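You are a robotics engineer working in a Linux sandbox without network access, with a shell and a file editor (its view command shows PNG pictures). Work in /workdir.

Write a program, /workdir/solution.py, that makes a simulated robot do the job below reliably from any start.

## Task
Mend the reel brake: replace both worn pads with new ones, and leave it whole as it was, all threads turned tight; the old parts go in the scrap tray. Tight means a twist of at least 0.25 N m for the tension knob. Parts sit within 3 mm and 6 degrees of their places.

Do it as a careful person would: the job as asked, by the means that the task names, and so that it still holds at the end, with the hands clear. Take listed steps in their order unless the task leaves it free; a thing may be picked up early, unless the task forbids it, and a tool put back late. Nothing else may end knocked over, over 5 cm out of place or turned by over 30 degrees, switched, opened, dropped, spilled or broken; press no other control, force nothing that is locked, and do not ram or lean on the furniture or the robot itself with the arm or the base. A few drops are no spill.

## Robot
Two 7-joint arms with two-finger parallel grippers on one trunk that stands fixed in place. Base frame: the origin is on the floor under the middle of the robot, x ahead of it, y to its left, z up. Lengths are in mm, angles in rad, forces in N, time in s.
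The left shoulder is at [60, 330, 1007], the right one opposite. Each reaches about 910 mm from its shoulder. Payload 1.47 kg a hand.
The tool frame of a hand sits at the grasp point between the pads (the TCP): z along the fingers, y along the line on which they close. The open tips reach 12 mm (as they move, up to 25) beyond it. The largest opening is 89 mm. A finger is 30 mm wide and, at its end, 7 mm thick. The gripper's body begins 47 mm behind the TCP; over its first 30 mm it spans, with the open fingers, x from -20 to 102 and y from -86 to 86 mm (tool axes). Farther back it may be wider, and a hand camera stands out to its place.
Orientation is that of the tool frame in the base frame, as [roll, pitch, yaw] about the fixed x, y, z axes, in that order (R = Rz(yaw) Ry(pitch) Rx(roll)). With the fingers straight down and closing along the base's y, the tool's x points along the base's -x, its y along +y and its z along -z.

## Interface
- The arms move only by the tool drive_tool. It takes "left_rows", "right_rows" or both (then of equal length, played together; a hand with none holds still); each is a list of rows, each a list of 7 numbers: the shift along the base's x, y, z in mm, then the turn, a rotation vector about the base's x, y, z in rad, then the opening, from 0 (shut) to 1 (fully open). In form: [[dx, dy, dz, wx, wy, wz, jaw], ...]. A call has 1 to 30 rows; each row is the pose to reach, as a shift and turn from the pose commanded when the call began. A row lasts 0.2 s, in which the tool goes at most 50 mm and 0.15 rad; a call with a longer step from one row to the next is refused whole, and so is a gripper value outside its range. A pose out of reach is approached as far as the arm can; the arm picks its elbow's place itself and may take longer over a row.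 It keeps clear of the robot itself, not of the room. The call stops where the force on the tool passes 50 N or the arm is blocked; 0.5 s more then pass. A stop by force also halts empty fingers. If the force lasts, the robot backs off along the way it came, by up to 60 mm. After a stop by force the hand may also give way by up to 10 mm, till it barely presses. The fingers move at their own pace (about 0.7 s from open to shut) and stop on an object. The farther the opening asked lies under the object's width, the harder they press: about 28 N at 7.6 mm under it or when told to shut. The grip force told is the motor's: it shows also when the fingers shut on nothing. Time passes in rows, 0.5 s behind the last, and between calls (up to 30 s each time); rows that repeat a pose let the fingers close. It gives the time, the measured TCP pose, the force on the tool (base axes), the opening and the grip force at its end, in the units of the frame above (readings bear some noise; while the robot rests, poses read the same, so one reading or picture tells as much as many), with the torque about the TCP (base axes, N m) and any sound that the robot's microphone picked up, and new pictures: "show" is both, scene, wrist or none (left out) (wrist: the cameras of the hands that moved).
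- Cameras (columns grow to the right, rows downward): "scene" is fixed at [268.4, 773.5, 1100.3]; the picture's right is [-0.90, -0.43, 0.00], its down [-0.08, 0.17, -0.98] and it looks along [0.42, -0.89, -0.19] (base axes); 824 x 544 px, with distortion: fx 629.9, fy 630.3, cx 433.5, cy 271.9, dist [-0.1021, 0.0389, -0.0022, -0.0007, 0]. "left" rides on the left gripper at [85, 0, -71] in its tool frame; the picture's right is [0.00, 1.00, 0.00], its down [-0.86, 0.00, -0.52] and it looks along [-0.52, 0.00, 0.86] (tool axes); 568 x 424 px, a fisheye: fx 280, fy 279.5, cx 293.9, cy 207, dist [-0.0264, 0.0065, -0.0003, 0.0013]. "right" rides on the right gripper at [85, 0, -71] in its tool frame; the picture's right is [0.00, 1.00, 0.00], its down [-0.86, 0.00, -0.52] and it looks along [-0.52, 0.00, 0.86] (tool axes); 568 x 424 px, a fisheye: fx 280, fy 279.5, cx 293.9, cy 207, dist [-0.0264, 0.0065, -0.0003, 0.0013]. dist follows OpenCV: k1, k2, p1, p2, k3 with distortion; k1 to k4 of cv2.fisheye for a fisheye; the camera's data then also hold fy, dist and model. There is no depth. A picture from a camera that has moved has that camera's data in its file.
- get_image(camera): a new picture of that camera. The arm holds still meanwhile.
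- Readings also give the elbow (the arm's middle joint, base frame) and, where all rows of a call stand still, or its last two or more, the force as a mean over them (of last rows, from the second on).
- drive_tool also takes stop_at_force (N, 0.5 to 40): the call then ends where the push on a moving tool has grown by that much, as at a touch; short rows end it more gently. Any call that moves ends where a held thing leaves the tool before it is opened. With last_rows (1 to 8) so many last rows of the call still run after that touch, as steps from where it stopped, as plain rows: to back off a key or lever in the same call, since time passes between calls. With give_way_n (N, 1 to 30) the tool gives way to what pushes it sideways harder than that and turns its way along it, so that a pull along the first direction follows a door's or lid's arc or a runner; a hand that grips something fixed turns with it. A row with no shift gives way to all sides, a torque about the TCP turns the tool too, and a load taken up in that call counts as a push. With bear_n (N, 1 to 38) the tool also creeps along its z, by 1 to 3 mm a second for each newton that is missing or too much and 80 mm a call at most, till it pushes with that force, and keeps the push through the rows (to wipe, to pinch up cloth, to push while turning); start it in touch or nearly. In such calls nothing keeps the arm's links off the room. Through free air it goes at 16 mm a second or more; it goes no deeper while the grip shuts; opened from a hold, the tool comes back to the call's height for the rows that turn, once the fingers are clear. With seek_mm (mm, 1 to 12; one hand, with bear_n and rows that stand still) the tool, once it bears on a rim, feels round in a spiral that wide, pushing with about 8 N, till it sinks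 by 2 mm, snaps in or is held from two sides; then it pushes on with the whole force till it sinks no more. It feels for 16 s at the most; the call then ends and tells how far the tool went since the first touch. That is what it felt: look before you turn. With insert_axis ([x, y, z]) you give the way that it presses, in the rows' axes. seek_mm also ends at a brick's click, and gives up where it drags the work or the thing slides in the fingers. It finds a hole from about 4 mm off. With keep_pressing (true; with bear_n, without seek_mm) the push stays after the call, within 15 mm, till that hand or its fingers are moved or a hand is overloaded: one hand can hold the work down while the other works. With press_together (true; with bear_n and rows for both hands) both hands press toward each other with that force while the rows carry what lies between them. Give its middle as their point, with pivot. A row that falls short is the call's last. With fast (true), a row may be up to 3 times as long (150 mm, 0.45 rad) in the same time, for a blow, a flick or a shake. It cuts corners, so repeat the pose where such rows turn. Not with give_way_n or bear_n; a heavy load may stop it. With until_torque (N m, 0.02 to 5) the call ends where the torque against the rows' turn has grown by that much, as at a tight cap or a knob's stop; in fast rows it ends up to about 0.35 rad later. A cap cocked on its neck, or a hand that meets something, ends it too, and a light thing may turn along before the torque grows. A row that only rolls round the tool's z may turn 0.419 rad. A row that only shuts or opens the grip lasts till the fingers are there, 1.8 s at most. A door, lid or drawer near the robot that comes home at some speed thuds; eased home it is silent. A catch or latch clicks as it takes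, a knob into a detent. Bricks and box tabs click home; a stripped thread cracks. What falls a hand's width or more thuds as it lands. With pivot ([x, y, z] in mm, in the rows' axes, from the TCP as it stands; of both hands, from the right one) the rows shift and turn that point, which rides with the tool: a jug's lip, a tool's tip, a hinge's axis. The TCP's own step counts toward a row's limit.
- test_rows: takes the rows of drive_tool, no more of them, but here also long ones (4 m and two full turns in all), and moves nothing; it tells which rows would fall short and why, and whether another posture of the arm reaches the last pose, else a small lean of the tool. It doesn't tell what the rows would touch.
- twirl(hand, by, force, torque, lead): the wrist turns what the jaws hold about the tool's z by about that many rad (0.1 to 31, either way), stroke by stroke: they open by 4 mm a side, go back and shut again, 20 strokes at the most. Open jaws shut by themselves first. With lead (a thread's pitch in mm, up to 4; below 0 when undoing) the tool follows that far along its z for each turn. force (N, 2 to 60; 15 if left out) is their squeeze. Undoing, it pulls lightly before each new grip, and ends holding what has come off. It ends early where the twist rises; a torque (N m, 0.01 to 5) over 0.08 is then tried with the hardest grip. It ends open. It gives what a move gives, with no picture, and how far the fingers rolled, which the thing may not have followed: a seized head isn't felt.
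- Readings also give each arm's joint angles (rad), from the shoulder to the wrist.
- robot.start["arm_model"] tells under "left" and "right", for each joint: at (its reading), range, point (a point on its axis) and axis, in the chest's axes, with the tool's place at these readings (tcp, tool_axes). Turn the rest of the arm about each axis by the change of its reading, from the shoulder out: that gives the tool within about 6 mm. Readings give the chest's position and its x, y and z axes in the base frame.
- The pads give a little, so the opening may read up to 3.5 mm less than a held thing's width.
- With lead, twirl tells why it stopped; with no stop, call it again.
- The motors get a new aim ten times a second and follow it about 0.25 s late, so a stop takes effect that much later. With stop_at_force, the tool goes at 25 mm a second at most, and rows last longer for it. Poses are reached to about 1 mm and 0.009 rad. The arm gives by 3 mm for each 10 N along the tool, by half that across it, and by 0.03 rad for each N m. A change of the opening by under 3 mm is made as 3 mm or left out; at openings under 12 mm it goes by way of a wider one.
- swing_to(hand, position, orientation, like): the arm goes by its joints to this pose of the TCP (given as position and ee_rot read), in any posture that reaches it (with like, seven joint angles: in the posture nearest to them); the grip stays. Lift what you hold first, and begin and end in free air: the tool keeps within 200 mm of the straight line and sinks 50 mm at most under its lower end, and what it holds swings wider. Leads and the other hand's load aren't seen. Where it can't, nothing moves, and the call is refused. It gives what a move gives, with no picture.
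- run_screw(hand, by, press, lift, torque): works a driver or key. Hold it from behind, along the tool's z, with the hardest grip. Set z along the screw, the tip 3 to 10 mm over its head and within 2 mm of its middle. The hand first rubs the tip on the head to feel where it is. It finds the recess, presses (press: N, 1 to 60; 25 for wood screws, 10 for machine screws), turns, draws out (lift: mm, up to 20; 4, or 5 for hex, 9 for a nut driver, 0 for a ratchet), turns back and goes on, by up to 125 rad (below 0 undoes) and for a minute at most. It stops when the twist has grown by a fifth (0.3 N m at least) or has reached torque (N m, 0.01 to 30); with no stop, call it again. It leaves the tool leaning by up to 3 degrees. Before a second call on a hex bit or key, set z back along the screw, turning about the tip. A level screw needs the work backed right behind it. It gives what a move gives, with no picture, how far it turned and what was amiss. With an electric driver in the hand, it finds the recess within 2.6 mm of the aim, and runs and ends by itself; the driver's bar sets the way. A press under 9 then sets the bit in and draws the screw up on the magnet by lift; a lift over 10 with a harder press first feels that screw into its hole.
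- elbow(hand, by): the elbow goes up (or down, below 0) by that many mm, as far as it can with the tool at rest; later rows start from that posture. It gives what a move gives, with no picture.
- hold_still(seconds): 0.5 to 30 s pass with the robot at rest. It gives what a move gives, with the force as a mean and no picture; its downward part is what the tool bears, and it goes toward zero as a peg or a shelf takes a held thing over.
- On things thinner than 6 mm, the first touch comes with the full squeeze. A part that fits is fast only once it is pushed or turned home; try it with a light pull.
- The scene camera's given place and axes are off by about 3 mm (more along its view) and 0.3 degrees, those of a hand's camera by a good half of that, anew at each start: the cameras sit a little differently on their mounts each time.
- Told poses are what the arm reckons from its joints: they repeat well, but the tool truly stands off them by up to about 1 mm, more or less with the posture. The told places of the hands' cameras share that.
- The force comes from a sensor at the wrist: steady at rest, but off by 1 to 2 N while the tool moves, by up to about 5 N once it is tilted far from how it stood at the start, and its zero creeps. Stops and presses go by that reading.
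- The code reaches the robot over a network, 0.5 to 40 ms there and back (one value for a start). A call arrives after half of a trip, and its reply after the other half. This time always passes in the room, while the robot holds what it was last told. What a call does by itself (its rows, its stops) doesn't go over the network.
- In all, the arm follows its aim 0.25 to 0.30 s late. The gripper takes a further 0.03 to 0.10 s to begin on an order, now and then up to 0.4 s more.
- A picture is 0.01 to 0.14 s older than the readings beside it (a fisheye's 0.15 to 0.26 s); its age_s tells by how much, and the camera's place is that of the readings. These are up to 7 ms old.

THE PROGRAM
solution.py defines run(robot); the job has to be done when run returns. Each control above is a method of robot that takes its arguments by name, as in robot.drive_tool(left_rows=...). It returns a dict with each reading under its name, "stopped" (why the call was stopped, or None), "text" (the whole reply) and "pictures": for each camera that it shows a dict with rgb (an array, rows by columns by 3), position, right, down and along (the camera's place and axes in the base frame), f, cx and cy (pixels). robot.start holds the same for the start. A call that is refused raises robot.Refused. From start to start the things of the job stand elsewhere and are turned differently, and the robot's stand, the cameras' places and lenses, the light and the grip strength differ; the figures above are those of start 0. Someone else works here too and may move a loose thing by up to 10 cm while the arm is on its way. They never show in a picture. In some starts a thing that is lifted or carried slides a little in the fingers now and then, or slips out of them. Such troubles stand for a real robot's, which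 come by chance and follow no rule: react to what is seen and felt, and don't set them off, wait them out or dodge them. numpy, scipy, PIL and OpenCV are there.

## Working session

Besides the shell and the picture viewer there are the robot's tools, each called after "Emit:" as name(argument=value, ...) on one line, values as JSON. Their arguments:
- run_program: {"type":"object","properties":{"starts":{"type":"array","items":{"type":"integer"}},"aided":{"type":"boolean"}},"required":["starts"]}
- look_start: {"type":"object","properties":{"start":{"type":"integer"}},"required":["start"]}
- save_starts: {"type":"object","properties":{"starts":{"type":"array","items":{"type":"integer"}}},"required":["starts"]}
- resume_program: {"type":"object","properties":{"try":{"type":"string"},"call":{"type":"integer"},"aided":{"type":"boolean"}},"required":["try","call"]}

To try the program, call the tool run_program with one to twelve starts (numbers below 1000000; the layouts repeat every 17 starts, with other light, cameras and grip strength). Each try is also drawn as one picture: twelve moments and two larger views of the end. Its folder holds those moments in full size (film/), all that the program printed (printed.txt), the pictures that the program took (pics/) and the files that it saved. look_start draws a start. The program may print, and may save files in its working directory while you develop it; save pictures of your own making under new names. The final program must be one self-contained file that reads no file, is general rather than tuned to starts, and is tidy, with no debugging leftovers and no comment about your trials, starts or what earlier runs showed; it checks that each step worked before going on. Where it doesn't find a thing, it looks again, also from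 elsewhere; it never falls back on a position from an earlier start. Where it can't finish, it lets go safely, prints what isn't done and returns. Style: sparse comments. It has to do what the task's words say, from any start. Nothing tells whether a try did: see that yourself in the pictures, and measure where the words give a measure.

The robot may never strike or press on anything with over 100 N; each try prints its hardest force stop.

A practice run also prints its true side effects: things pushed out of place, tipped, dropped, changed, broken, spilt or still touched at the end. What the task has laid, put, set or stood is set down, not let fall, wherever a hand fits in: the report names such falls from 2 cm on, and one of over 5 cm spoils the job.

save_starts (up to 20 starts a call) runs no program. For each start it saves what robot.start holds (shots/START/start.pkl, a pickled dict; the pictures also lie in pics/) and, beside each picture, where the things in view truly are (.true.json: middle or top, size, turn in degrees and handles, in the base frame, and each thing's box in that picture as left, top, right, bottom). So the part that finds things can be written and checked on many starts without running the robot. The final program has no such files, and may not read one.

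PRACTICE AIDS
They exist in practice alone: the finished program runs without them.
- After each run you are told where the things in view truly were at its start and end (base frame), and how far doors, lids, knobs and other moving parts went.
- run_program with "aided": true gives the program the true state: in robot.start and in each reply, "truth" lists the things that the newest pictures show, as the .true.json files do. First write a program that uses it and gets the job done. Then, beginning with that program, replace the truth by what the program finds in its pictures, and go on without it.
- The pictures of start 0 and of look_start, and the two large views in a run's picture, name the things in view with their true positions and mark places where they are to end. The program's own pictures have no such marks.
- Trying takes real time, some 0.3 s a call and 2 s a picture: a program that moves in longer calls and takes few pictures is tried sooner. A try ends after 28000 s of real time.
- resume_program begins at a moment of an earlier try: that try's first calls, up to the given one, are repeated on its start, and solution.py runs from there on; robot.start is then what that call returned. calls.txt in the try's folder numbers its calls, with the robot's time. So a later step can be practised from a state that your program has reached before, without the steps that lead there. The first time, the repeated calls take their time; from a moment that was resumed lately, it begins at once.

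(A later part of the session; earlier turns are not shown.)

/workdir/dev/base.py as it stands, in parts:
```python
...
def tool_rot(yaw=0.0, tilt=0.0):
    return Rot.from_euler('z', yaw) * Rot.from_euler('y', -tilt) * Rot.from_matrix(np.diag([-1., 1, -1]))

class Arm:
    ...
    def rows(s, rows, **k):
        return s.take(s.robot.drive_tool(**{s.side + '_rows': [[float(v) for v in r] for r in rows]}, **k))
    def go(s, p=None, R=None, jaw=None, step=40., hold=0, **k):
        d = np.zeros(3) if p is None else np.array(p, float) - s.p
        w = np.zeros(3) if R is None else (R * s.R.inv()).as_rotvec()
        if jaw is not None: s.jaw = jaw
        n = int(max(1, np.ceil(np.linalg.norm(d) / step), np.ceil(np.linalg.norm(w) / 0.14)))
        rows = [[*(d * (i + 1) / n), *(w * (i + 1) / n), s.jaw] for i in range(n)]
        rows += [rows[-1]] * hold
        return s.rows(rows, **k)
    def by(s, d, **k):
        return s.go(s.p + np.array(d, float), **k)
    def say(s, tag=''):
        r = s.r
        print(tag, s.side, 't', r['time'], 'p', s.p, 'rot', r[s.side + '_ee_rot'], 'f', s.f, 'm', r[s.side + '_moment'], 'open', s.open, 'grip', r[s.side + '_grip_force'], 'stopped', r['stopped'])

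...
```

View /workdir/pics/z.png

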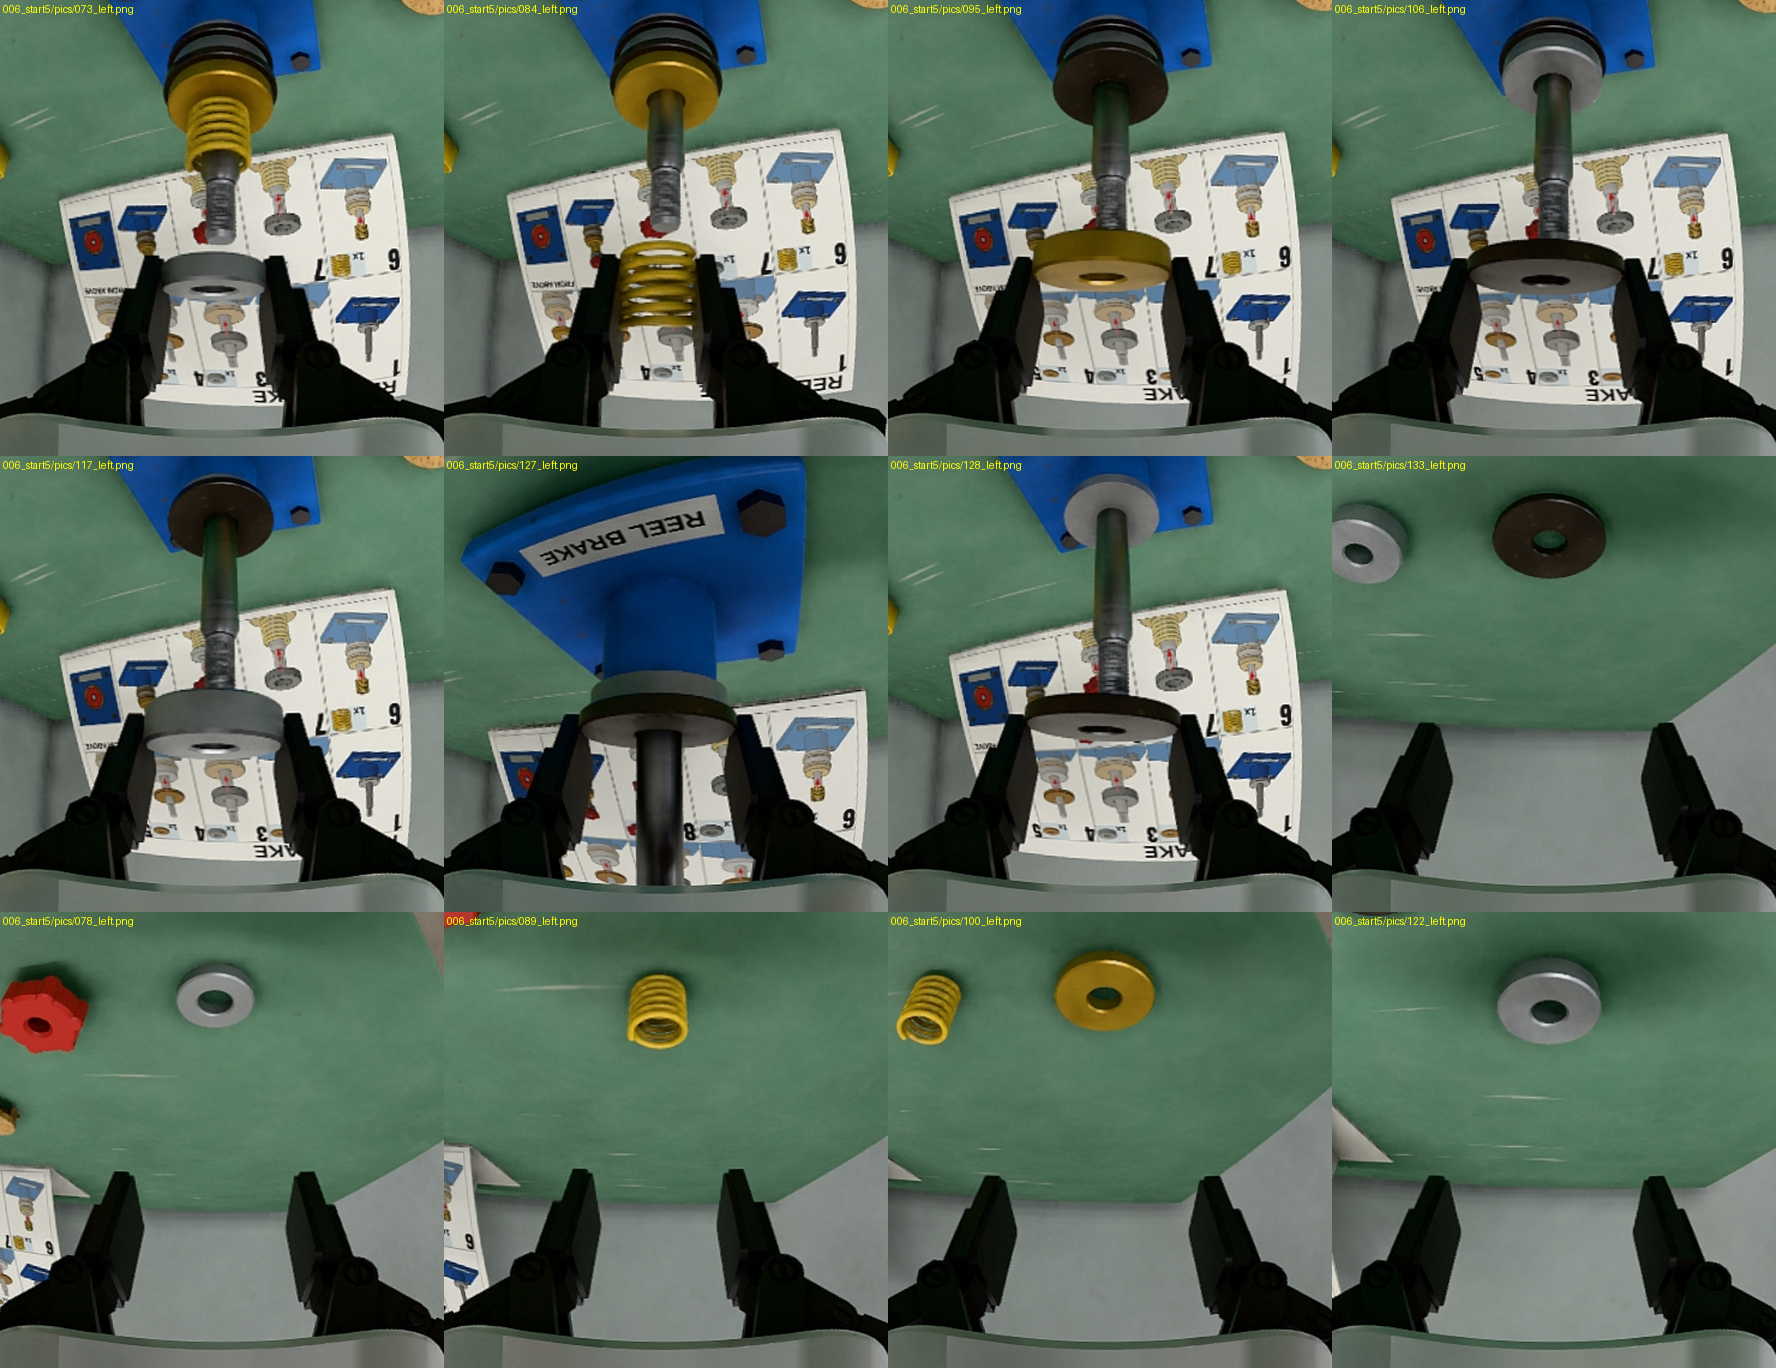

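View /workdir/pics/z2.png

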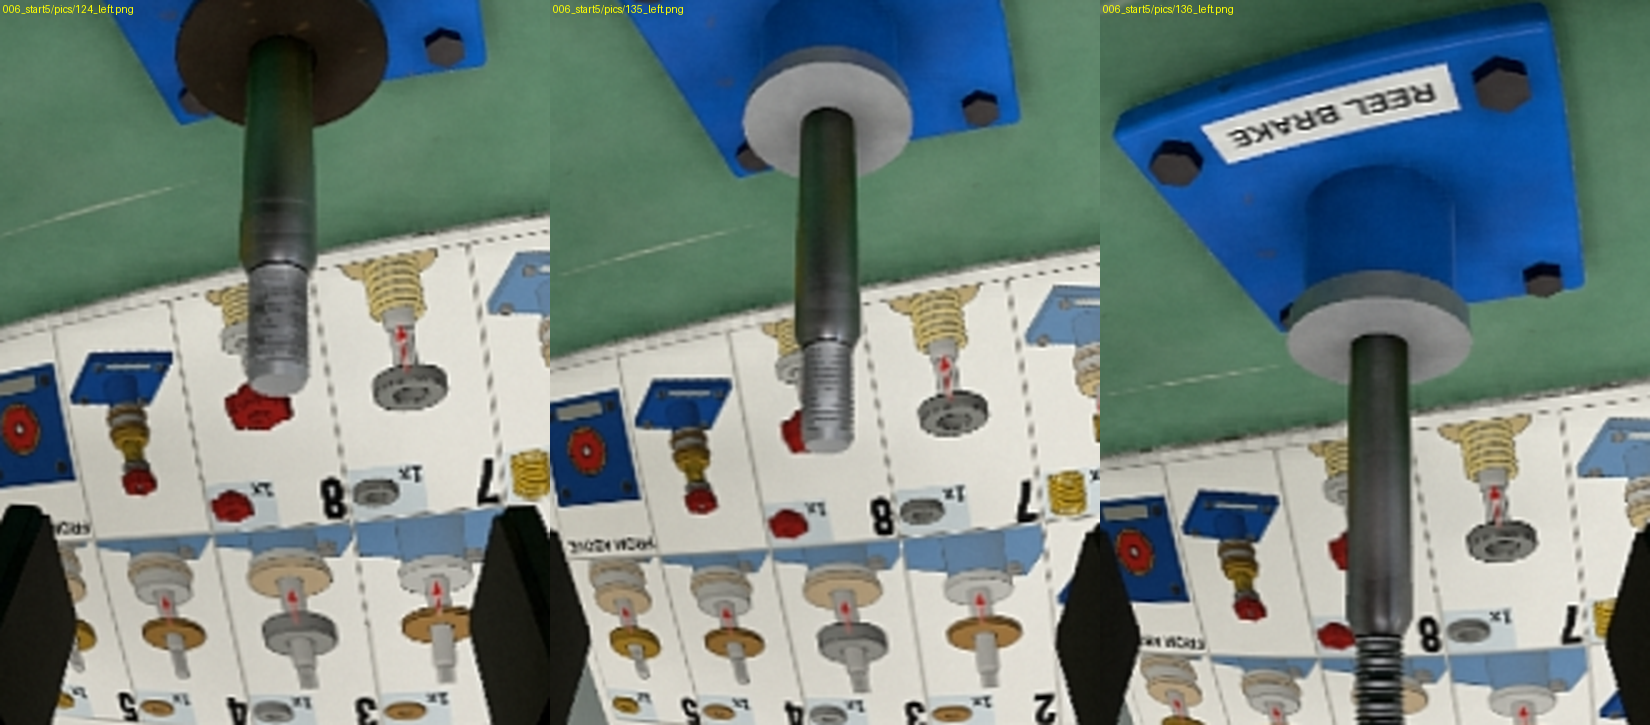

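```bash
cd /workdir; tail -1 runs/006_start5/calls.txt; cat > dev/e5.py <<'EOF'

def run(robot):
    L = Arm(robot, 'left'); L.jaw = 1
    L.go([520, 150, 900], tool_rot(-0.3, 0.63), hold=2)
    p0 = L.p.copy(); cmd = np.zeros(3)
    rng = np.random.default_rng(0)
    seq = [[0,0,0]]*2 + [[0.3,0,0]]*5 + [[-0.3,0,0]]*5 + [[0,0.3,0]]*5 + [[0,-0.3,0]]*5 + [[0,0,-0.5]]*4 + [[0,0,.5]]*4 + [[0,0,-30],[0,0,0],[0,0,30],[0,0,0],[0,30,0],[0,0,0],[0,-30,0],[0,0,0],[30,0,0],[-30,0,0],[0,0,-30],[0,0,30]]
    for d in seq:
        L.rows([[*d, 0, 0, 0, 1]]); cmd += d
        print(d, 'err', L.p - p0 - cmd, 'rot', (L.R * tool_rot(-0.3, 0.63).inv()).as_rotvec() * 1000, L.f, L.r['time'])
    # touch the bench
    L.go([450, 250, 900]); L.go([450, 250, 775], jaw=0.56, hold=2); L.say('low')
    for i in range(14):
        L.rows([[0, 0, -1, 0, 0, 0, 0.56]] * 2); print(L.p, L.f, L.r.get('left_mean force'), L.r['left_moment'])
        if L.f[2] > 12: break
    for i in range(8):
        L.rows([[0, 0, 1, 0, 0, 0, 0.56]] * 2); print(L.p, L.f, L.r.get('left_mean force'), L.r['left_moment'])
    L.by([0, 0, 10]); L.say('up')
    L.by([0, 0, -25], stop_at_force=3); L.say('touch 3')
    L.by([0, 0, 10]); L.say('up')
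    L.by([0, 0, -25], stop_at_force=3, step=1); L.say('touch 3 slow')
    L.by([0, 0, 10]); L.say('up')
    L.by([0, 0, -25], stop_at_force=6); L.say('touch 6')
    print(L.r['text'][:900])
EOF
cat dev/base.py dev/e5.py > solution.py
```

```text
114 281.3 s drive_tool
```

Emit:
resume_program(try="006_start5", call=114, aided=true)

```text
start 5: the program ran to its end; ended at 347 s after 71 calls; force stops 3, the hardest at 72 N; side effects: none; picture: runs/007_start5/film.png
truly, at the start (base frame, mm): brake pad middle [532.0, 169.0, 755.0], turned -58.0 degrees; brake disc middle [630.0, 80.0, 811.0], turned -90.0 degrees; brake pad middle [612.0, 219.0, 755.0], turned -58.0 degrees; pressure plate middle [630.0, 80.0, 829.0], turned -90.0 degrees; coil spring middle [630.0, 80.0, 850.0], turned -90.0 degrees; spring collar middle [630.0, 80.0, 870.0], turned -90.0 degrees; tension knob middle [630.0, 80.0, 886.0], turned -90.0 degrees; worn pad middle [630.0, 80.0, 801.0], turned -90.0 degrees; worn pad middle [630.0, 80.0, 821.0], turned -90.0 degrees; scrap tray top [607.0, -221.0, 744.0], turned -109.0 degrees
truly, at the end (base frame, mm): brake pad middle [532.0, 169.0, 755.0], turned -58.0 degrees; brake disc middle [701.0, 401.0, 753.0], turned -69.0 degrees; brake pad middle [612.0, 219.0, 755.0], turned -58.0 degrees; pressure plate middle [620.0, 330.0, 751.0], turned -101.0 degrees; coil spring middle [561.0, 419.0, 756.0], turned -67.0 degrees; tension knob middle [481.0, 330.0, 751.0], turned 92.0 degrees; worn pad middle [702.0, 398.0, 743.0], turned -68.0 degrees; worn pad middle [620.0, 330.0, 743.0], turned -70.0 degrees; scrap tray top [607.0, -221.0, 744.0], turned -109.0 degrees; pad rest middle [572.0, 194.0, 746.0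], turned -58.0 degrees
767.3] [-0.1 -1.5  0.4] None [0.18, 0.0, 0.11]
[450.3 250.4 767.3] [-0.2 -1.5  0.2] None [0.19, -0.02, 0.13]
[450.6 250.4 768.7] [ 0.2 -1.2 -0.1] None [0.15, 0.01, 0.08]
[450.2 250.4 769.6] [ 0.1 -1.3 -0.5] None [0.14, -0.03, 0.09]
[450.3 249.9 770.7] [ 0.1 -1.4 -0.4] None [0.17, -0.02, 0.1]
up left t 339.9 p [450.1 250.1 780.8] rot [-3.14, 0.629, 2.847] f [ 0.6 -1.3 -0.3] m [0.15, 0.05, 0.07] open 49.7 grip 0.1 stopped None
touch 3 left t 341.4 p [450.4 251.  767.3] rot [3.142, 0.628, 2.845] f [-0.1 -0.7  0.6] m [0.16, 0.0, 0.09] open 49.7 grip 1.0 stopped stopped in row 1 (left hand): the force on the tool changed by as much as was asked; the commanded pose now lies on the row's line, as far along as the tool got
up left t 342.1 p [450.6 249.9 776.9] rot [-3.14, 0.629, 2.847] f [-0.1 -1.3 -0.6] m [0.15, -0.07, 0.1] open 49.7 grip 0.0 stopped None
touch 3 slow left t 345.0 p [450.5 250.3 767.4] rot [3.141, 0.628, 2.845] f [ 0.  -1.3  0. ] m [0.16, -0.03, 0.09] open 49.7 grip 0.1 stopped stopped in row 12 (left hand): the force on the tool changed by as much as was asked; the commanded pose now lies on the row's line, as far along as the tool got
up left t 345.8 p [450.6 250.2 777.1] rot [-3.14, 0.629, 2.847] f [-0.1 -1.4 -0.7] m [0.16, -0.07, 0.1] open 49.7 grip 0.1 stopped None
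touch 6 left t 347.1 p [450.5 249.9 767.4] rot [-3.142, 0.628, 2.845] f [-0.4 -1.2  0.9] m [0.15, 0.02, 0.09] open 49.7 grip 0.2 stopped stopped in row 1 (left hand): the force on the tool changed by as much as was asked; the commanded pose now lies on the row's line, as far along as the tool got
time: 347.1
left_position: [450.5, 249.9, 767.4]
left_ee_rot: [-3.142, 0.628, 2.845]
left_force: [-0.4, -1.2, 0.9]
left_moment: [0.15, 0.02, 0.09]
left_opening: 49.7
left_grip_force: 0.2
left_joint angles: [1.616, 0.468, -1.229, 2.648, 2.412, 0.426, 1.051]
left_elbow: [103.0, 179.8, 1261.0]
right_position: [369.2, -131.0, 1153.0]
right_ee_rot: [-3.14, -0.002, 3.142]
right_force: [0.8, 0.5, 0.2]
right_moment: [-0.06, 0.12, 0.01]
right_opening: 88.9
right_grip_force: 0.1
right_joint angles: [0.892, -0.342, -0.244, 1.836, -0.082, 1.639, -2.487]
right_elbow: [37.9, -377.1, 1300.1]
left joints allow a turn about the tool's z of: [4.363, -2.618]
chest position: [-0.1, 0.2, 1007.1]
chest axes: [[1.0, 0.0, 0.0001], [0.0, 1.0, 0.0], [-0.0001, 0.0, 1.0]]
stops so far: 3, the hardest at 72 N
stopped in row 1 (left hand): the force on the tool changed by as much as was asked; the commanded pose now
```

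```bash
cd /workdir; cut -c1-200 runs/007_start5/printed.txt | head -50
```

```text
[0, 0, 0] err [ 0.1 -0.3  0.2] rot [-3.15  5.16 -1.88] [ 0.2 -1.5 -0.6] 282.6
[0, 0, 0] err [ 0.1 -0.3  0.1] rot [-4.21  4.44 -2.47] [-0.1 -1.3 -0.4] 283.4
[0.3, 0, 0] err [-0.2 -0.3  0.1] rot [-4.21  4.44 -2.47] [ 0.1 -1.3 -0.3] 284.1
[0.3, 0, 0] err [0.2 0.1 0.2] rot [-4.21  4.44 -2.47] [ 0.2 -1.5 -0.6] 284.9
[0.3, 0, 0] err [ 0.4 -0.4  0.2] rot [-3.44  4.2  -1.88] [ 0.  -1.4 -0.2] 285.7
[0.3, 0, 0] err [-0.  -0.4  0.2] rot [-3.92  5.4  -2.47] [ 0.1 -1.5 -0.4] 286.5
[0.3, 0, 0] err [-0.3 -0.4  0.1] rot [-3.92  5.4  -2.47] [ 0.  -1.5 -0.2] 287.3
[-0.3, 0, 0] err [-0.  -0.4  0.2] rot [-3.92  5.4  -2.47] [ 0.  -1.4 -0.1] 288.1
[-0.3, 0, 0] err [ 0.3 -0.4  0.2] rot [-3.92  5.4  -2.47] [-0.3 -1.2 -0.3] 288.8
[-0.3, 0, 0] err [ 0.6 -0.4  0.2] rot [-3.92  5.4  -2.47] [-0.1 -1.3 -0.1] 289.6
[-0.3, 0, 0] err [0.3 0.1 0.1] rot [-3.92  5.4  -2.47] [-0.2 -1.2 -0.4] 290.4
[-0.3, 0, 0] err [0.7 0.1 0.1] rot [-3.44  4.2  -1.88] [-0.1 -1.  -0.3] 291.2
[0, 0.3, 0] err [ 0.7 -0.2  0.1] rot [-4.21  4.44 -2.47] [-0.1 -1.3 -0.3] 292.0
[0, 0.3, 0] err [ 0.7 -0.5  0.1] rot [-4.21  4.44 -2.47] [ 0.2 -1.  -0.3] 292.7
[0, 0.3, 0] err [ 0.1 -0.1  0.1] rot [-4.21  4.44 -2.47] [-0.4 -1.3 -0.1] 293.5
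[0, 0.3, 0] err [ 0.1 -0.5  0.1] rot [-4.21  4.44 -2.47] [-0.2 -1.4 -0.2] 294.3
[0, 0.3, 0] err [ 0.1 -0.8  0.1] rot [-4.21  4.44 -2.47] [ 0.  -1.5 -0.5] 295.1
[0, -0.3, 0] err [ 0.1 -0.5  0.1] rot [-4.21  4.44 -2.47] [-0.3 -1.  -0.4] 295.9
[0, -0.3, 0] err [ 0.  -0.2  0.1] rot [-4.21  4.44 -2.47] [-0.2 -1.4 -0.5] 296.6
[0, -0.3, 0] err [0.1 0.1 0.1] rot [-4.21  4.44 -2.47] [ 0.2 -1.2 -0.4] 297.4
[0, -0.3, 0] err [ 0.5 -0.6  0.3] rot [-4.21  4.44 -2.47] [ 0.  -1.4 -0.2] 298.2
[0, -0.3, 0] err [ 0.6 -0.1  0.3] rot [-4.21  4.44 -2.47] [ 0.1 -1.5 -0.4] 299.0
[0, 0, -0.5] err [ 0.6 -0.1  0.8] rot [-4.21  4.44 -2.47] [ 0.2 -1.5 -0.4] 299.8
[0, 0, -0.5] err [-0.2 -0.6  0.2] rot [-4.21  4.44 -2.47] [ 0.1 -1.3 -0.2] 300.5
[0, 0, -0.5] err [-0.2 -0.7  0.8] rot [-4.21  4.44 -2.47] [ 0.3 -0.9 -0.4] 301.3
[0, 0, -0.5] err [ 0.3 -0.5  0.4] rot [-4.21  4.44 -2.47] [ 0.  -1.5  0. ] 302.1
[0, 0, 0.5] err [ 0.2 -0.4 -0.2] rot [-3.44  4.2  -1.88] [ 0.2 -1.3 -0.2] 302.9
[0, 0, 0.5] err [ 0.1 -0.3  0.2] rot [-3.92  5.4  -2.47] [ 0.1 -1.3 -0.3] 303.6
[0, 0, 0.5] err [ 0.1 -0.2 -0.4] rot [-3.92  5.4  -2.47] [ 0.1 -1.3 -0.3] 304.4
[0, 0, 0.5] err [ 0.2 -0.3  0.3] rot [-3.15  5.16 -1.88] [-0.2 -1.1 -0.5] 305.2
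[0, 0, -30] err [ 0.2 -0.7  0.1] rot [ 1.76  6.78 -1.83] [-0.1 -1.6 -0.4] 306.6
[0, 0, 0] err [ 0.2 -0.4  0.2] rot [ 0.84  7.07 -1.53] [-0.1 -1.2 -0.4] 307.3
[0, 0, 30] err [0.1 0.1 0.1] rot [-1.3   5.64 -2.7 ] [ 0.2 -1.2 -0.2] 308.5
[0, 0, 0] err [-0.1 -0.1 -0.1] rot [ 0.25  5.16 -1.53] [ 0.2 -1.4 -0.2] 309.3
[0, 30, 0] err [ 0.  -0.4 -0.4] rot [-2.85  6.11 -2.88] [ 0.2 -1.2 -0.3] 310.1
[0, 0, 0] err [-0.3 -0.5 -0.3] rot [-1.3   5.64 -1.7 ] [-0.1 -1.4  0.1] 310.8
[0, -30, 0] err [ 0.3 -0.5 -0.5] rot [ 0.84  7.07 -1.53] [ 0.1 -1.6 -0.6] 311.6
[0, 0, 0] err [ 0.5 -0.4 -0.1] rot [-1.3   5.64 -2.7 ] [ 0.3 -1.4 -0.1] 312.4
[30, 0, 0] err [ 0.4 -0.6  0. ] rot [ 0.84  7.07 -1.53] [-0.1 -1.6  0. ] 313.2
[-30, 0, 0] err [ 0.3 -0.1 -0.1] rot [-1.89  3.73 -2.7 ] [ 0.3 -0.9 -0.4] 314.0
[0, 0, -30] err [ 0.7 -0.5 -0.2] rot [0.27 2.01 1.17] [ 0.1 -1.6 -0.4] 315.2
[0, 0, 30] err [ 0.1 -0.2  0.7] rot [-0.64  2.29  2.47] [ 0.1 -1.4 -0.5] 316.3
low left t 319.5 p [450.4 250.2 775. ] rot [-3.14, 0.628, 2.847] f [ 0.1 -1.2 -0.4] m [0.14, -0.02, 0.09] open 49.7 grip 0.2 stopped None
[450.2 250.3 774. ] [ 0.1 -1.4 -0.5] None [0.16, -0.02, 0.11]
[450.1 250.3 772.8] [ 0.1 -1.4 -0.4] None [0.16, -0.02, 0.1]
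[450.3 250.3 772. ] [ 0.3 -1.4 -0.2] None [0.17, 0.02, 0.11]
[450.2 250.2 770.8] [ 0.3 -1.2 -0.2] None [0.14, 0.02, 0.08]
[450.4 250.5 769.9] [ 0.2 -1.4  0. ] None [0.17, 0.02, 0.1]
[450.4 250.4 769.1] [ 0.5 -1.2 -0.5] None [0.14, 0.01, 0.07]
[450.4 250.3 768.1] [-0.1 -1.2 -0.2] None [0.14, -0.03, 0.09]
```

```bash
cd /workdir; cut -c1-200 runs/007_start5/printed.txt | sed -n 50,70p; grep -n -i "stop" runs/007_start5/calls.txt | head; paste <(cut -c1-40 runs/006_start5/calls.txt) <(cut -c1-40 runs/007_start5/calls.txt) | sed -n 50,116p | awk 'NR%4==0'
```

```text
[450.4 250.3 768.1] [-0.1 -1.2 -0.2] None [0.14, -0.03, 0.09]
[450.2 250.2 767.3] [-0.3 -1.5  1. ] None [0.17, -0.01, 0.1]
[450.2 250.1 767.2] [-0.5 -1.5  3.1] None [0.21, 0.01, 0.1]
[450.3 250.1 767.2] [-1.2 -1.7  6. ] None [0.24, 0.0, 0.13]
[450.4 250.3 767.1] [-1.9 -1.3  9.2] None [0.19, 0.02, 0.08]
[450.4 250.4 767. ] [-2.8 -1.3 12.6] None [0.19, 0.05, 0.07]
[450.5 250.4 767. ] [-2.2 -1.6  9.7] None [0.19, 0.05, 0.08]
[450.4 250.3 767.1] [-1.6 -1.5  6.6] None [0.18, 0.01, 0.09]
[450.4 250.3 767.2] [-0.9 -1.8  3.4] None [0.24, -0.03, 0.15]
[450.3 250.4 767.3] [-0.1 -1.5  0.4] None [0.18, 0.0, 0.11]
[450.3 250.4 767.3] [-0.2 -1.5  0.2] None [0.19, -0.02, 0.13]
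[450.6 250.4 768.7] [ 0.2 -1.2 -0.1] None [0.15, 0.01, 0.08]
[450.2 250.4 769.6] [ 0.1 -1.3 -0.5] None [0.14, -0.03, 0.09]
[450.3 249.9 770.7] [ 0.1 -1.4 -0.4] None [0.17, -0.02, 0.1]
up left t 339.9 p [450.1 250.1 780.8] rot [-3.14, 0.629, 2.847] f [ 0.6 -1.3 -0.3] m [0.15, 0.05, 0.07] open 49.7 grip 0.1 stopped None
touch 3 left t 341.4 p [450.4 251.  767.3] rot [3.142, 0.628, 2.845] f [-0.1 -0.7  0.6] m [0.16, 0.0, 0.09] open 49.7 grip 1.0 stopped stopped in row 1 (left hand): the force on the tool changed by as
up left t 342.1 p [450.6 249.9 776.9] rot [-3.14, 0.629, 2.847] f [-0.1 -1.3 -0.6] m [0.15, -0.07, 0.1] open 49.7 grip 0.0 stopped None
touch 3 slow left t 345.0 p [450.5 250.3 767.4] rot [3.141, 0.628, 2.845] f [ 0.  -1.3  0. ] m [0.16, -0.03, 0.09] open 49.7 grip 0.1 stopped stopped in row 12 (left hand): the force on the tool chang
up left t 345.8 p [450.6 250.2 777.1] rot [-3.14, 0.629, 2.847] f [-0.1 -1.4 -0.7] m [0.16, -0.07, 0.1] open 49.7 grip 0.1 stopped None
touch 6 left t 347.1 p [450.5 249.9 767.4] rot [-3.142, 0.628, 2.845] f [-0.4 -1.2  0.9] m [0.15, 0.02, 0.09] open 49.7 grip 0.2 stopped stopped in row 1 (left hand): the force on the tool changed by 
time: 347.1
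53 180.5 s drive_tool	53 180.5 s drive_tool
57 187.2 s drive_tool	57 187.2 s drive_tool
61 193.2 s drive_tool	61 193.2 s drive_tool
65 199.6 s drive_tool	65 199.6 s drive_tool
69 206.6 s drive_tool	69 206.6 s drive_tool
73 212.8 s drive_tool	73 213.1 s drive_tool
77 220.1 s drive_tool	77 220.5 s drive_tool
81 225.4 s drive_tool	81 226.7 s drive_tool
85 232.8 s drive_tool	85 234.0 s drive_tool
89 239.4 s drive_tool	89 240.3 s drive_tool
93 245.3 s drive_tool	93 246.8 s drive_tool
97 252.2 s drive_tool	97 254.5 s drive_tool
101 258.0 s drive_tool	101 260.6 s drive_tool
105 265.1 s drive_tool	105 267.3 s drive_tool
109 272.8 s drive_tool	109 271.5 s drive_tool
113 279.9 s drive_tool	113 278.0 s drive_tool
```

View /workdir/runs/007_start5/film.png

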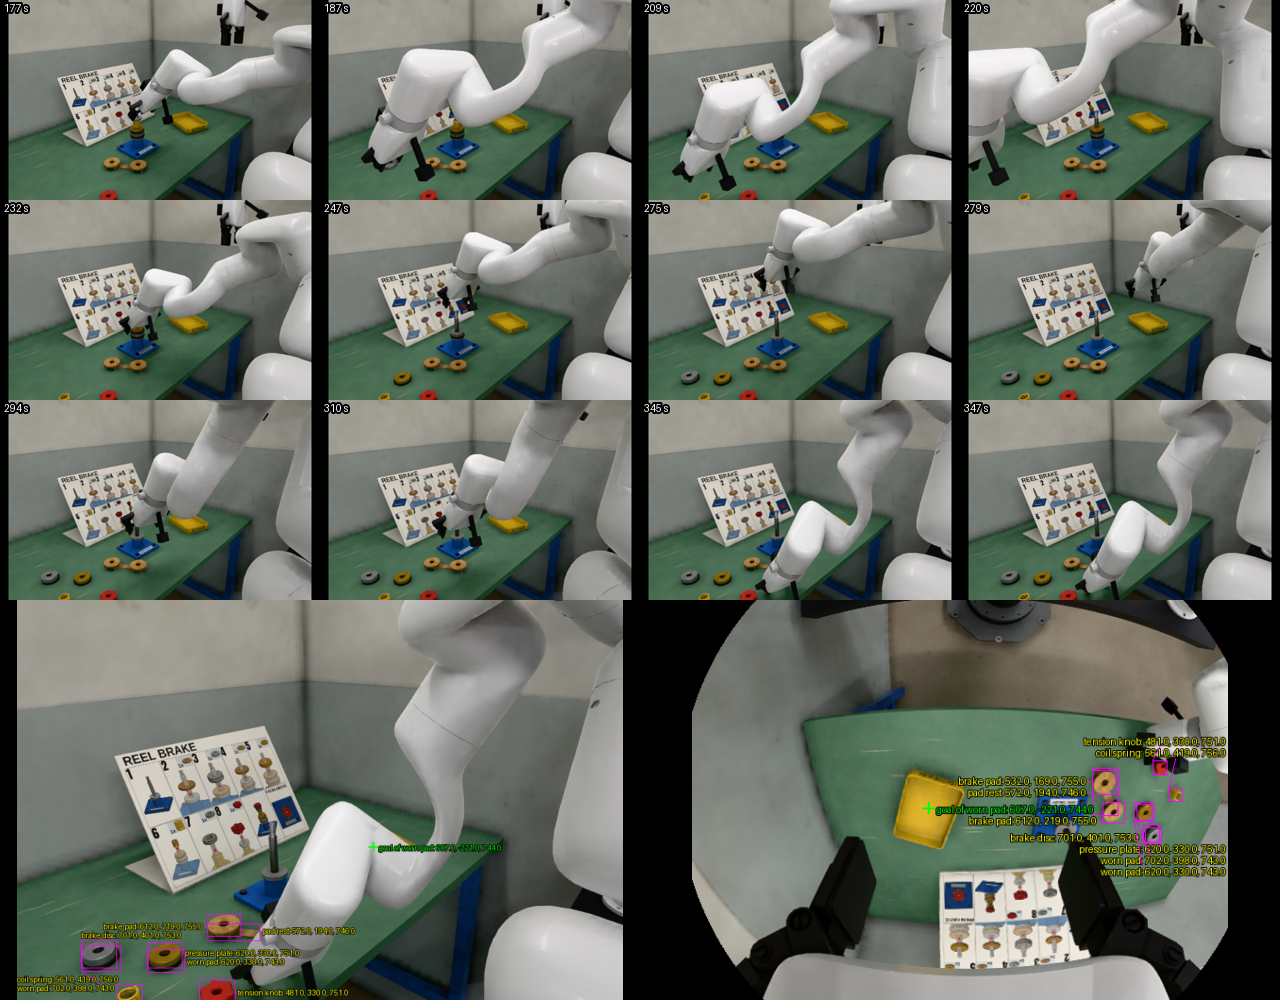

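```bash
cd /workdir; cat > dev/kin.py <<'EOF'
import numpy as np, pickle, sys
from scipy.spatial.transform import Rotation as Rot
from scipy.optimize import least_squares
sys.path.insert(0,'/workdir/dev')
from base import tool_rot
class Model:
    def __init__(s, start, side):
        m = start['arm_model'][side]
        s.at = np.array(m['at']); s.lo, s.hi = np.array(m['range']).T
        C = np.array(start['chest axes']).T; o = np.array(start['chest position'])
        s.pt = np.array(m['point']) @ C.T + o
        s.ax = np.array(m['axis']) @ C.T; s.ax /= np.linalg.norm(s.ax, axis=1)[:, None]
        s.tcp = C @ m['tcp'] + o; s.R0 = Rot.from_matrix(C @ np.array(m['tool_axes']).T).as_matrix()
    def fk(s, q):
        R, t = np.eye(3), np.zeros(3); P = []; A = []
        Rs = Rot.from_rotvec(s.ax * (q - s.at)[:, None]).as_matrix()
        for i in range(7):
            P.append(R @ s.pt[i] + t); A.append(R @ s.ax[i])
            t = t + R @ (s.pt[i] - Rs[i] @ s.pt[i]); R = R @ Rs[i]
        return R @ s.tcp + t, R @ s.R0, np.array(P), np.array(A)
    def ik(s, p, R, q0, wel=0.02):
        def res(q):
            t, Rq, P, A = s.fk(q)
            n = P[4] - P[0]; side = np.cross(n, [0, 0, 1]); side /= np.linalg.norm(side)
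            return np.r_[t - p, 300 * Rot.from_matrix(Rq @ R.as_matrix().T).as_rotvec(), wel * (P[3] - P[0]) @ side, 0.05 * (q - q0)]
        r = least_squares(res, np.clip(q0, s.lo + .06, s.hi - .06), bounds=(s.lo + .05, s.hi - .05))
        return r.x, np.linalg.norm(r.fun[:6])
if __name__ == '__main__':
    st = pickle.load(open('/workdir/shots/5/start.pkl', 'rb'))
    M = Model(st, 'left')
    print(M.fk(np.array([1.735, 1.213, -1.538, 1.995, 1.473, 0.721, 2.8]))[0])
    for T in (0, 0.63):
      for D, z in ((310, 770), (400, 770), (480, 770), (560, 770), (530, 930), (620, 830), (620, 930), (700, 930), (740, 930)):
        print('tilt', T, 'D', D, 'z', z)
        for rel in (20, 40, 60, 90):
            az = -0.4
            p = np.array([60 + D * np.cos(az), 330 + D * np.sin(az), z])
            q, e = M.ik(p, tool_rot(az + np.radians(rel), T), np.array([.4, 0, 0, 1.9, 0, 1.5, -2.4]))
            print('   rel', rel, np.round(q, 2), round(e, 1), 'elbow', M.fk(q)[2][3].round(), 'wrist', M.fk(q)[2][4].round())
EOF
python3 dev/kin.py
```

```text
[629.96  81.18 930.64]
tilt 0 D 310 z 770
   rel 20 [ 0.4  -0.07 -0.    2.82 -0.    0.39 -2.79] 0.0 elbow [  88.  318. 1303.] wrist [ 276.  239. 1017.]
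   rel 40 [ 0.4  -0.07 -0.    2.82 -0.    0.39 -2.44] 0.0 elbow [  88.  318. 1303.] wrist [ 276.  239. 1017.]
   rel 60 [ 0.4  -0.07 -0.    2.82  0.    0.39 -2.09] 0.0 elbow [  88.  318. 1303.] wrist [ 276.  239. 1017.]
   rel 90 [ 0.4  -0.07  0.    2.82  0.    0.39 -1.57] 0.0 elbow [  88.  318. 1303.] wrist [ 276.  239. 1017.]
tilt 0 D 400 z 770
   rel 20 [ 0.4   0.17  0.    2.51 -0.    0.47 -2.79] 0.0 elbow [ 152.  291. 1287.] wrist [ 358.  204. 1017.]
   rel 40 [ 0.4   0.17  0.    2.51 -0.    0.47 -2.44] 0.0 elbow [ 152.  291. 1287.] wrist [ 358.  204. 1017.]
   rel 60 [ 0.4   0.17  0.    2.51 -0.    0.47 -2.09] 0.0 elbow [ 152.  291. 1287.] wrist [ 358.  204. 1017.]
   rel 90 [ 0.4   0.17 -0.    2.51  0.    0.47 -1.57] 0.0 elbow [ 152.  291. 1287.] wrist [ 358.  204. 1017.]
tilt 0 D 480 z 770
   rel 20 [ 0.4   0.36  0.    2.2  -0.    0.57 -2.79] 0.0 elbow [ 201.  271. 1262.] wrist [ 432.  173. 1017.]
   rel 40 [ 0.4   0.36  0.    2.2  -0.    0.57 -2.44] 0.0 elbow [ 201.  271. 1262.] wrist [ 432.  173. 1017.]
   rel 60 [ 0.4   0.36  0.    2.2  -0.    0.57 -2.09] 0.0 elbow [ 201.  271. 1262.] wrist [ 432.  173. 1017.]
   rel 90 [ 0.4   0.36 -0.    2.2   0.    0.57 -1.57] 0.0 elbow [ 201.  271. 1262.] wrist [ 432.  173. 1017.]
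tilt 0 D 560 z 770
   rel 20 [ 0.4   0.57  0.    1.86 -0.    0.71 -2.79] 0.0 elbow [ 246.  252. 1226.] wrist [ 506.  142. 1017.]
   rel 40 [ 0.4   0.57  0.    1.86 -0.    0.71 -2.44] 0.0 elbow [ 246.  252. 1226.] wrist [ 506.  142. 1017.]
   rel 60 [ 0.4   0.57  0.    1.86 -0.    0.71 -2.09] 0.0 elbow [ 246.  252. 1226.] wrist [ 506.  142. 1017.]
   rel 90 [ 0.4   0.57 -0.    1.86 -0.    0.71 -1.57] 0.0 elbow [ 246.  252. 1226.] wrist [ 506.  142. 1017.]
tilt 0 D 530 z 930
   rel 20 [ 0.4   0.23  0.    1.86 -0.    1.05 -2.79] 0.0 elbow [ 169.  284. 1280.] wrist [ 478.  153. 1177.]
   rel 40 [ 0.4   0.23  0.    1.86 -0.    1.05 -2.44] 0.0 elbow [ 169.  284. 1280.] wrist [ 478.  153. 1177.]
   rel 60 [ 0.4   0.23  0.    1.86 -0.    1.05 -2.09] 0.0 elbow [ 169.  284. 1280.] wrist [ 478.  153. 1177.]
   rel 90 [ 0.4   0.23 -0.    1.86 -0.    1.05 -1.57] 0.0 elbow [ 169.  284. 1280.] wrist [ 478.  153. 1177.]
tilt 0 D 620 z 830
   rel 20 [ 0.4   0.65  0.    1.53 -0.    0.96 -2.79] 0.0 elbow [ 261.  245. 1209.] wrist [ 561.  118. 1077.]
   rel 40 [ 0.4   0.65  0.    1.53 -0.    0.96 -2.44] 0.0 elbow [ 261.  245. 1209.] wrist [ 561.  118. 1077.]
   rel 60 [ 0.4   0.65  0.    1.53 -0.    0.96 -2.09] 0.0 elbow [ 261.  245. 1209.] wrist [ 561.  118. 1077.]
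   rel 90 [ 0.4   0.65 -0.    1.53 -0.    0.96 -1.57] 0.0 elbow [ 261.  245. 1209.] wrist [ 561.  118. 1077.]
tilt 0 D 620 z 930
   rel 20 [ 0.4   0.55  0.    1.4  -0.    1.2  -2.79] 0.0 elbow [ 241.  253. 1230.] wrist [ 561.  118. 1177.]
   rel 40 [ 0.4   0.55  0.    1.4  -0.    1.2  -2.44] 0.0 elbow [ 241.  253. 1230.] wrist [ 561.  118. 1177.]
   rel 60 [ 0.4   0.55  0.    1.4  -0.    1.2  -2.09] 0.0 elbow [ 241.  253. 1230.] wrist [ 561.  118. 1177.]
   rel 90 [ 0.4   0.55 -0.    1.4  -0.    1.2  -1.57] 0.0 elbow [ 241.  253. 1230.] wrist [ 561.  118. 1177.]
tilt 0 D 700 z 930
   rel 20 [ 0.4   1.05  0.    0.55 -0.    1.54 -2.79] 0.0 elbow [ 318.  221. 1108.] wrist [ 635.   87. 1177.]
   rel 40 [ 0.4   1.05  0.    0.55 -0.    1.54 -2.44] 0.0 elbow [ 318.  221. 1108.] wrist [ 635.   87. 1177.]
   rel 60 [ 0.4   1.05  0.    0.55 -0.    1.54 -2.09] 0.0 elbow [ 318.  221. 1108.] wrist [ 635.   87. 1177.]
   rel 90 [ 0.4   1.05 -0.    0.55  0.    1.54 -1.57] 0.0 elbow [ 317.  221. 1109.] wrist [ 635.   87. 1177.]
tilt 0 D 740 z 930
   rel 20 [ 0.4   1.15 -0.    0.4   0.    1.54 -2.79] 28.0 elbow [ 326.  218. 1080.] wrist [ 639.   85. 1167.]
   rel 40 [ 0.4   1.15 -0.    0.4   0.    1.54 -2.44] 28.0 elbow [ 326.  218. 1080.] wrist [ 639.   85. 1167.]
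   rel 60 [ 0.4   1.15 -0.    0.4   0.    1.54 -2.09] 27.9 elbow [ 326.  218. 1080.] wrist [ 639.   85. 1167.]
   rel 90 [ 0.4   1.15 -0.    0.4   0.    1.54 -1.57] 27.9 elbow [ 326.  218. 1080.] wrist [ 639.   85. 1167.]
tilt 0.63 D 310 z 770
   rel 20 [ 0.41 -0.1  -0.    2.88 -2.41  0.32 -0.41] 0.0 elbow [  81.  321. 1304.] wrist [ 258.  244. 1011.]
   rel 40 [ 0.54 -0.09 -0.    2.89 -1.8   0.46 -0.58] 0.0 elbow [  82.  317. 1304.] wrist [ 243.  222. 1007.]
   rel 60 [ 0.65 -0.03  0.02  2.82 -1.34  0.62 -0.6 ] 0.0 elbow [  94.  303. 1302.] wrist [ 244.  186. 1006.]
   rel 90 [ 0.73  0.1   0.    2.64 -0.85  0.84 -0.52] 0.0 elbow [ 121.  276. 1293.] wrist [ 275.  139. 1008.]
tilt 0.63 D 400 z 770
   rel 20 [ 0.38  0.14  0.    2.59 -2.33  0.27 -0.52] 0.0 elbow [ 145.  296. 1290.] wrist [ 338.  217. 1008.]
   rel 40 [ 0.49  0.14  0.    2.61 -1.75  0.44 -0.7 ] 0.0 elbow [ 141.  287. 1290.] wrist [ 320.  192. 1004.]
   rel 60 [ 0.6   0.18  0.    2.55 -1.31  0.62 -0.72] 0.0 elbow [ 147.  271. 1286.] wrist [ 319.  154. 1003.]
   rel 90 [ 0.66  0.3   0.    2.35 -0.83  0.88 -0.63] 0.0 elbow [ 168.  245. 1271.] wrist [ 350.  103. 1006.]
tilt 0.63 D 480 z 770
   rel 20 [ 0.36  0.32  0.    2.34 -2.15  0.22 -0.73] 0.0 elbow [ 192.  280. 1269.] wrist [ 405.  199. 1003.]
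   rel 40 [ 0.47  0.31  0.    2.36 -1.61  0.42 -0.87] 0.0 elbow [ 185.  267. 1270.] wrist [384. 167. 999.]
   rel 60 [ 0.56  0.36  0.    2.29 -1.22  0.63 -0.86] 0.0 elbow [ 188.  249. 1263.] wrist [383. 126. 999.]
   rel 90 [ 0.63  0.49 -0.    2.06 -0.79  0.94 -0.75] 0.0 elbow [ 208.  222. 1242.] wrist [ 415.   71. 1002.]
tilt 0.63 D 560 z 770
   rel 20 [ 0.35  0.49  0.    2.1  -1.85  0.18 -1.04] 0.0 elbow [ 232.  268. 1241.] wrist [465. 183. 992.]
   rel 40 [ 0.46  0.49  0.    2.1  -1.43  0.42 -1.08] 0.0 elbow [ 224.  250. 1242.] wrist [445. 142. 991.]
   rel 60 [ 0.55  0.54 -0.    2.01 -1.1   0.66 -1.02] 0.0 elbow [ 226.  229. 1232.] wrist [446.  95. 993.]
   rel 90 [ 0.61  0.69 -0.    1.72 -0.74  1.03 -0.87] 0.0 elbow [ 245.  201. 1201.] wrist [481.  37. 998.]
tilt 0.63 D 530 z 930
   rel 20 [ 0.39 -0.01 -0.    2.38 -0.86  0.26 -2.03] 0.0 elbow [ 106.  311. 1301.] wrist [ 380.  201. 1110.]
   rel 40 [ 0.5   0.04  0.01  2.27 -0.91  0.56 -1.62] 0.0 elbow [ 115.  300. 1298.] wrist [ 384.  153. 1127.]
   rel 60 [ 0.59  0.13  0.    2.11 -0.83  0.86 -1.36] 0.0 elbow [ 135.  280. 1291.] wrist [ 398.  103. 1139.]
   rel 90 [ 0.64  0.34  0.    1.79 -0.64  1.26 -1.05] 0.0 elbow [ 177.  242. 1266.] wrist [ 443.   44. 1152.]
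tilt 0.63 D 620 z 830
   rel 20 [ 0.36  0.47 -0.    2.   -1.23  0.19 -1.67] 0.0 elbow [ 227.  268. 1245.] wrist [ 484.  172. 1025.]
   rel 40 [ 0.47  0.49 -0.    1.94 -1.09  0.48 -1.44] 0.0 elbow [ 224.  248. 1242.] wrist [ 477.  120. 1035.]
   rel 60 [ 0.55  0.56 -0.    1.79 -0.91  0.77 -1.28] 0.0 elbow [ 231.  226. 1227.] wrist [ 486.   70. 1043.]
   rel 90 [ 0.6   0.76 -0.    1.41 -0.67  1.2  -1.04] 0.0 elbow [ 258.  194. 1183.] wrist [ 526.    9. 1052.]
tilt 0.63 D 620 z 930
   rel 20 [ 0.4   0.25 -0.    2.05 -0.73  0.31 -2.15] 0.0 elbow [ 174.  281. 1277.] wrist [ 456.  161. 1105.]
   rel 40 [ 0.49  0.3  -0.    1.93 -0.83  0.6  -1.73] 0.0 elbow [ 181.  265. 1271.] wrist [ 461.  115. 1123.]
   rel 60 [ 0.57  0.4  -0.    1.74 -0.77  0.91 -1.46] 0.0 elbow [ 197.  242. 1256.] wrist [ 475.   65. 1134.]
   rel 90 [ 0.62  0.65 -0.    1.33 -0.63  1.37 -1.16] 0.0 elbow [ 238.  204. 1210.] wrist [ 520.    4. 1147.]
tilt 0.63 D 700 z 930
   rel 20 [ 0.42  0.49 -0.    1.72 -0.58  0.4  -2.29] 0.0 elbow [ 228.  255. 1241.] wrist [ 522.  124. 1100.]
   rel 40 [ 0.49  0.55 -0.    1.57 -0.72  0.68 -1.86] 0.0 elbow [ 235.  236. 1229.] wrist [ 528.   79. 1117.]
   rel 60 [ 0.56  0.68 -0.    1.33 -0.71  1.01 -1.59] 0.0 elbow [ 251.  211. 1202.] wrist [ 542.   30. 1129.]
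   rel 90 [ 0.74  1.24 -0.67  0.4   0.    1.63 -1.51] 2.7 elbow [ 297.  160. 1064.] wrist [ 577.  -41. 1132.]
tilt 0.63 D 740 z 930
   rel 20 [ 0.43  0.62  0.    1.51 -0.51  0.46 -2.37] 0.0 elbow [ 254.  242. 1215.] wrist [ 555.  104. 1097.]
   rel 40 [ 0.49  0.7  -0.    1.34 -0.66  0.75 -1.94] 0.0 elbow [ 261.  222. 1198.] wrist [ 561.   61. 1114.]
   rel 60 [ 0.56  0.86 -0.    1.03 -0.66  1.1  -1.68] 0.0 elbow [ 278.  195. 1158.] wrist [ 575.   11. 1125.]
   rel 90 [ 0.72  1.25 -0.67  0.4   0.    1.55 -1.51] 31.8 elbow [ 300.  163. 1061.] wrist [ 583.  -35. 1124.]
```

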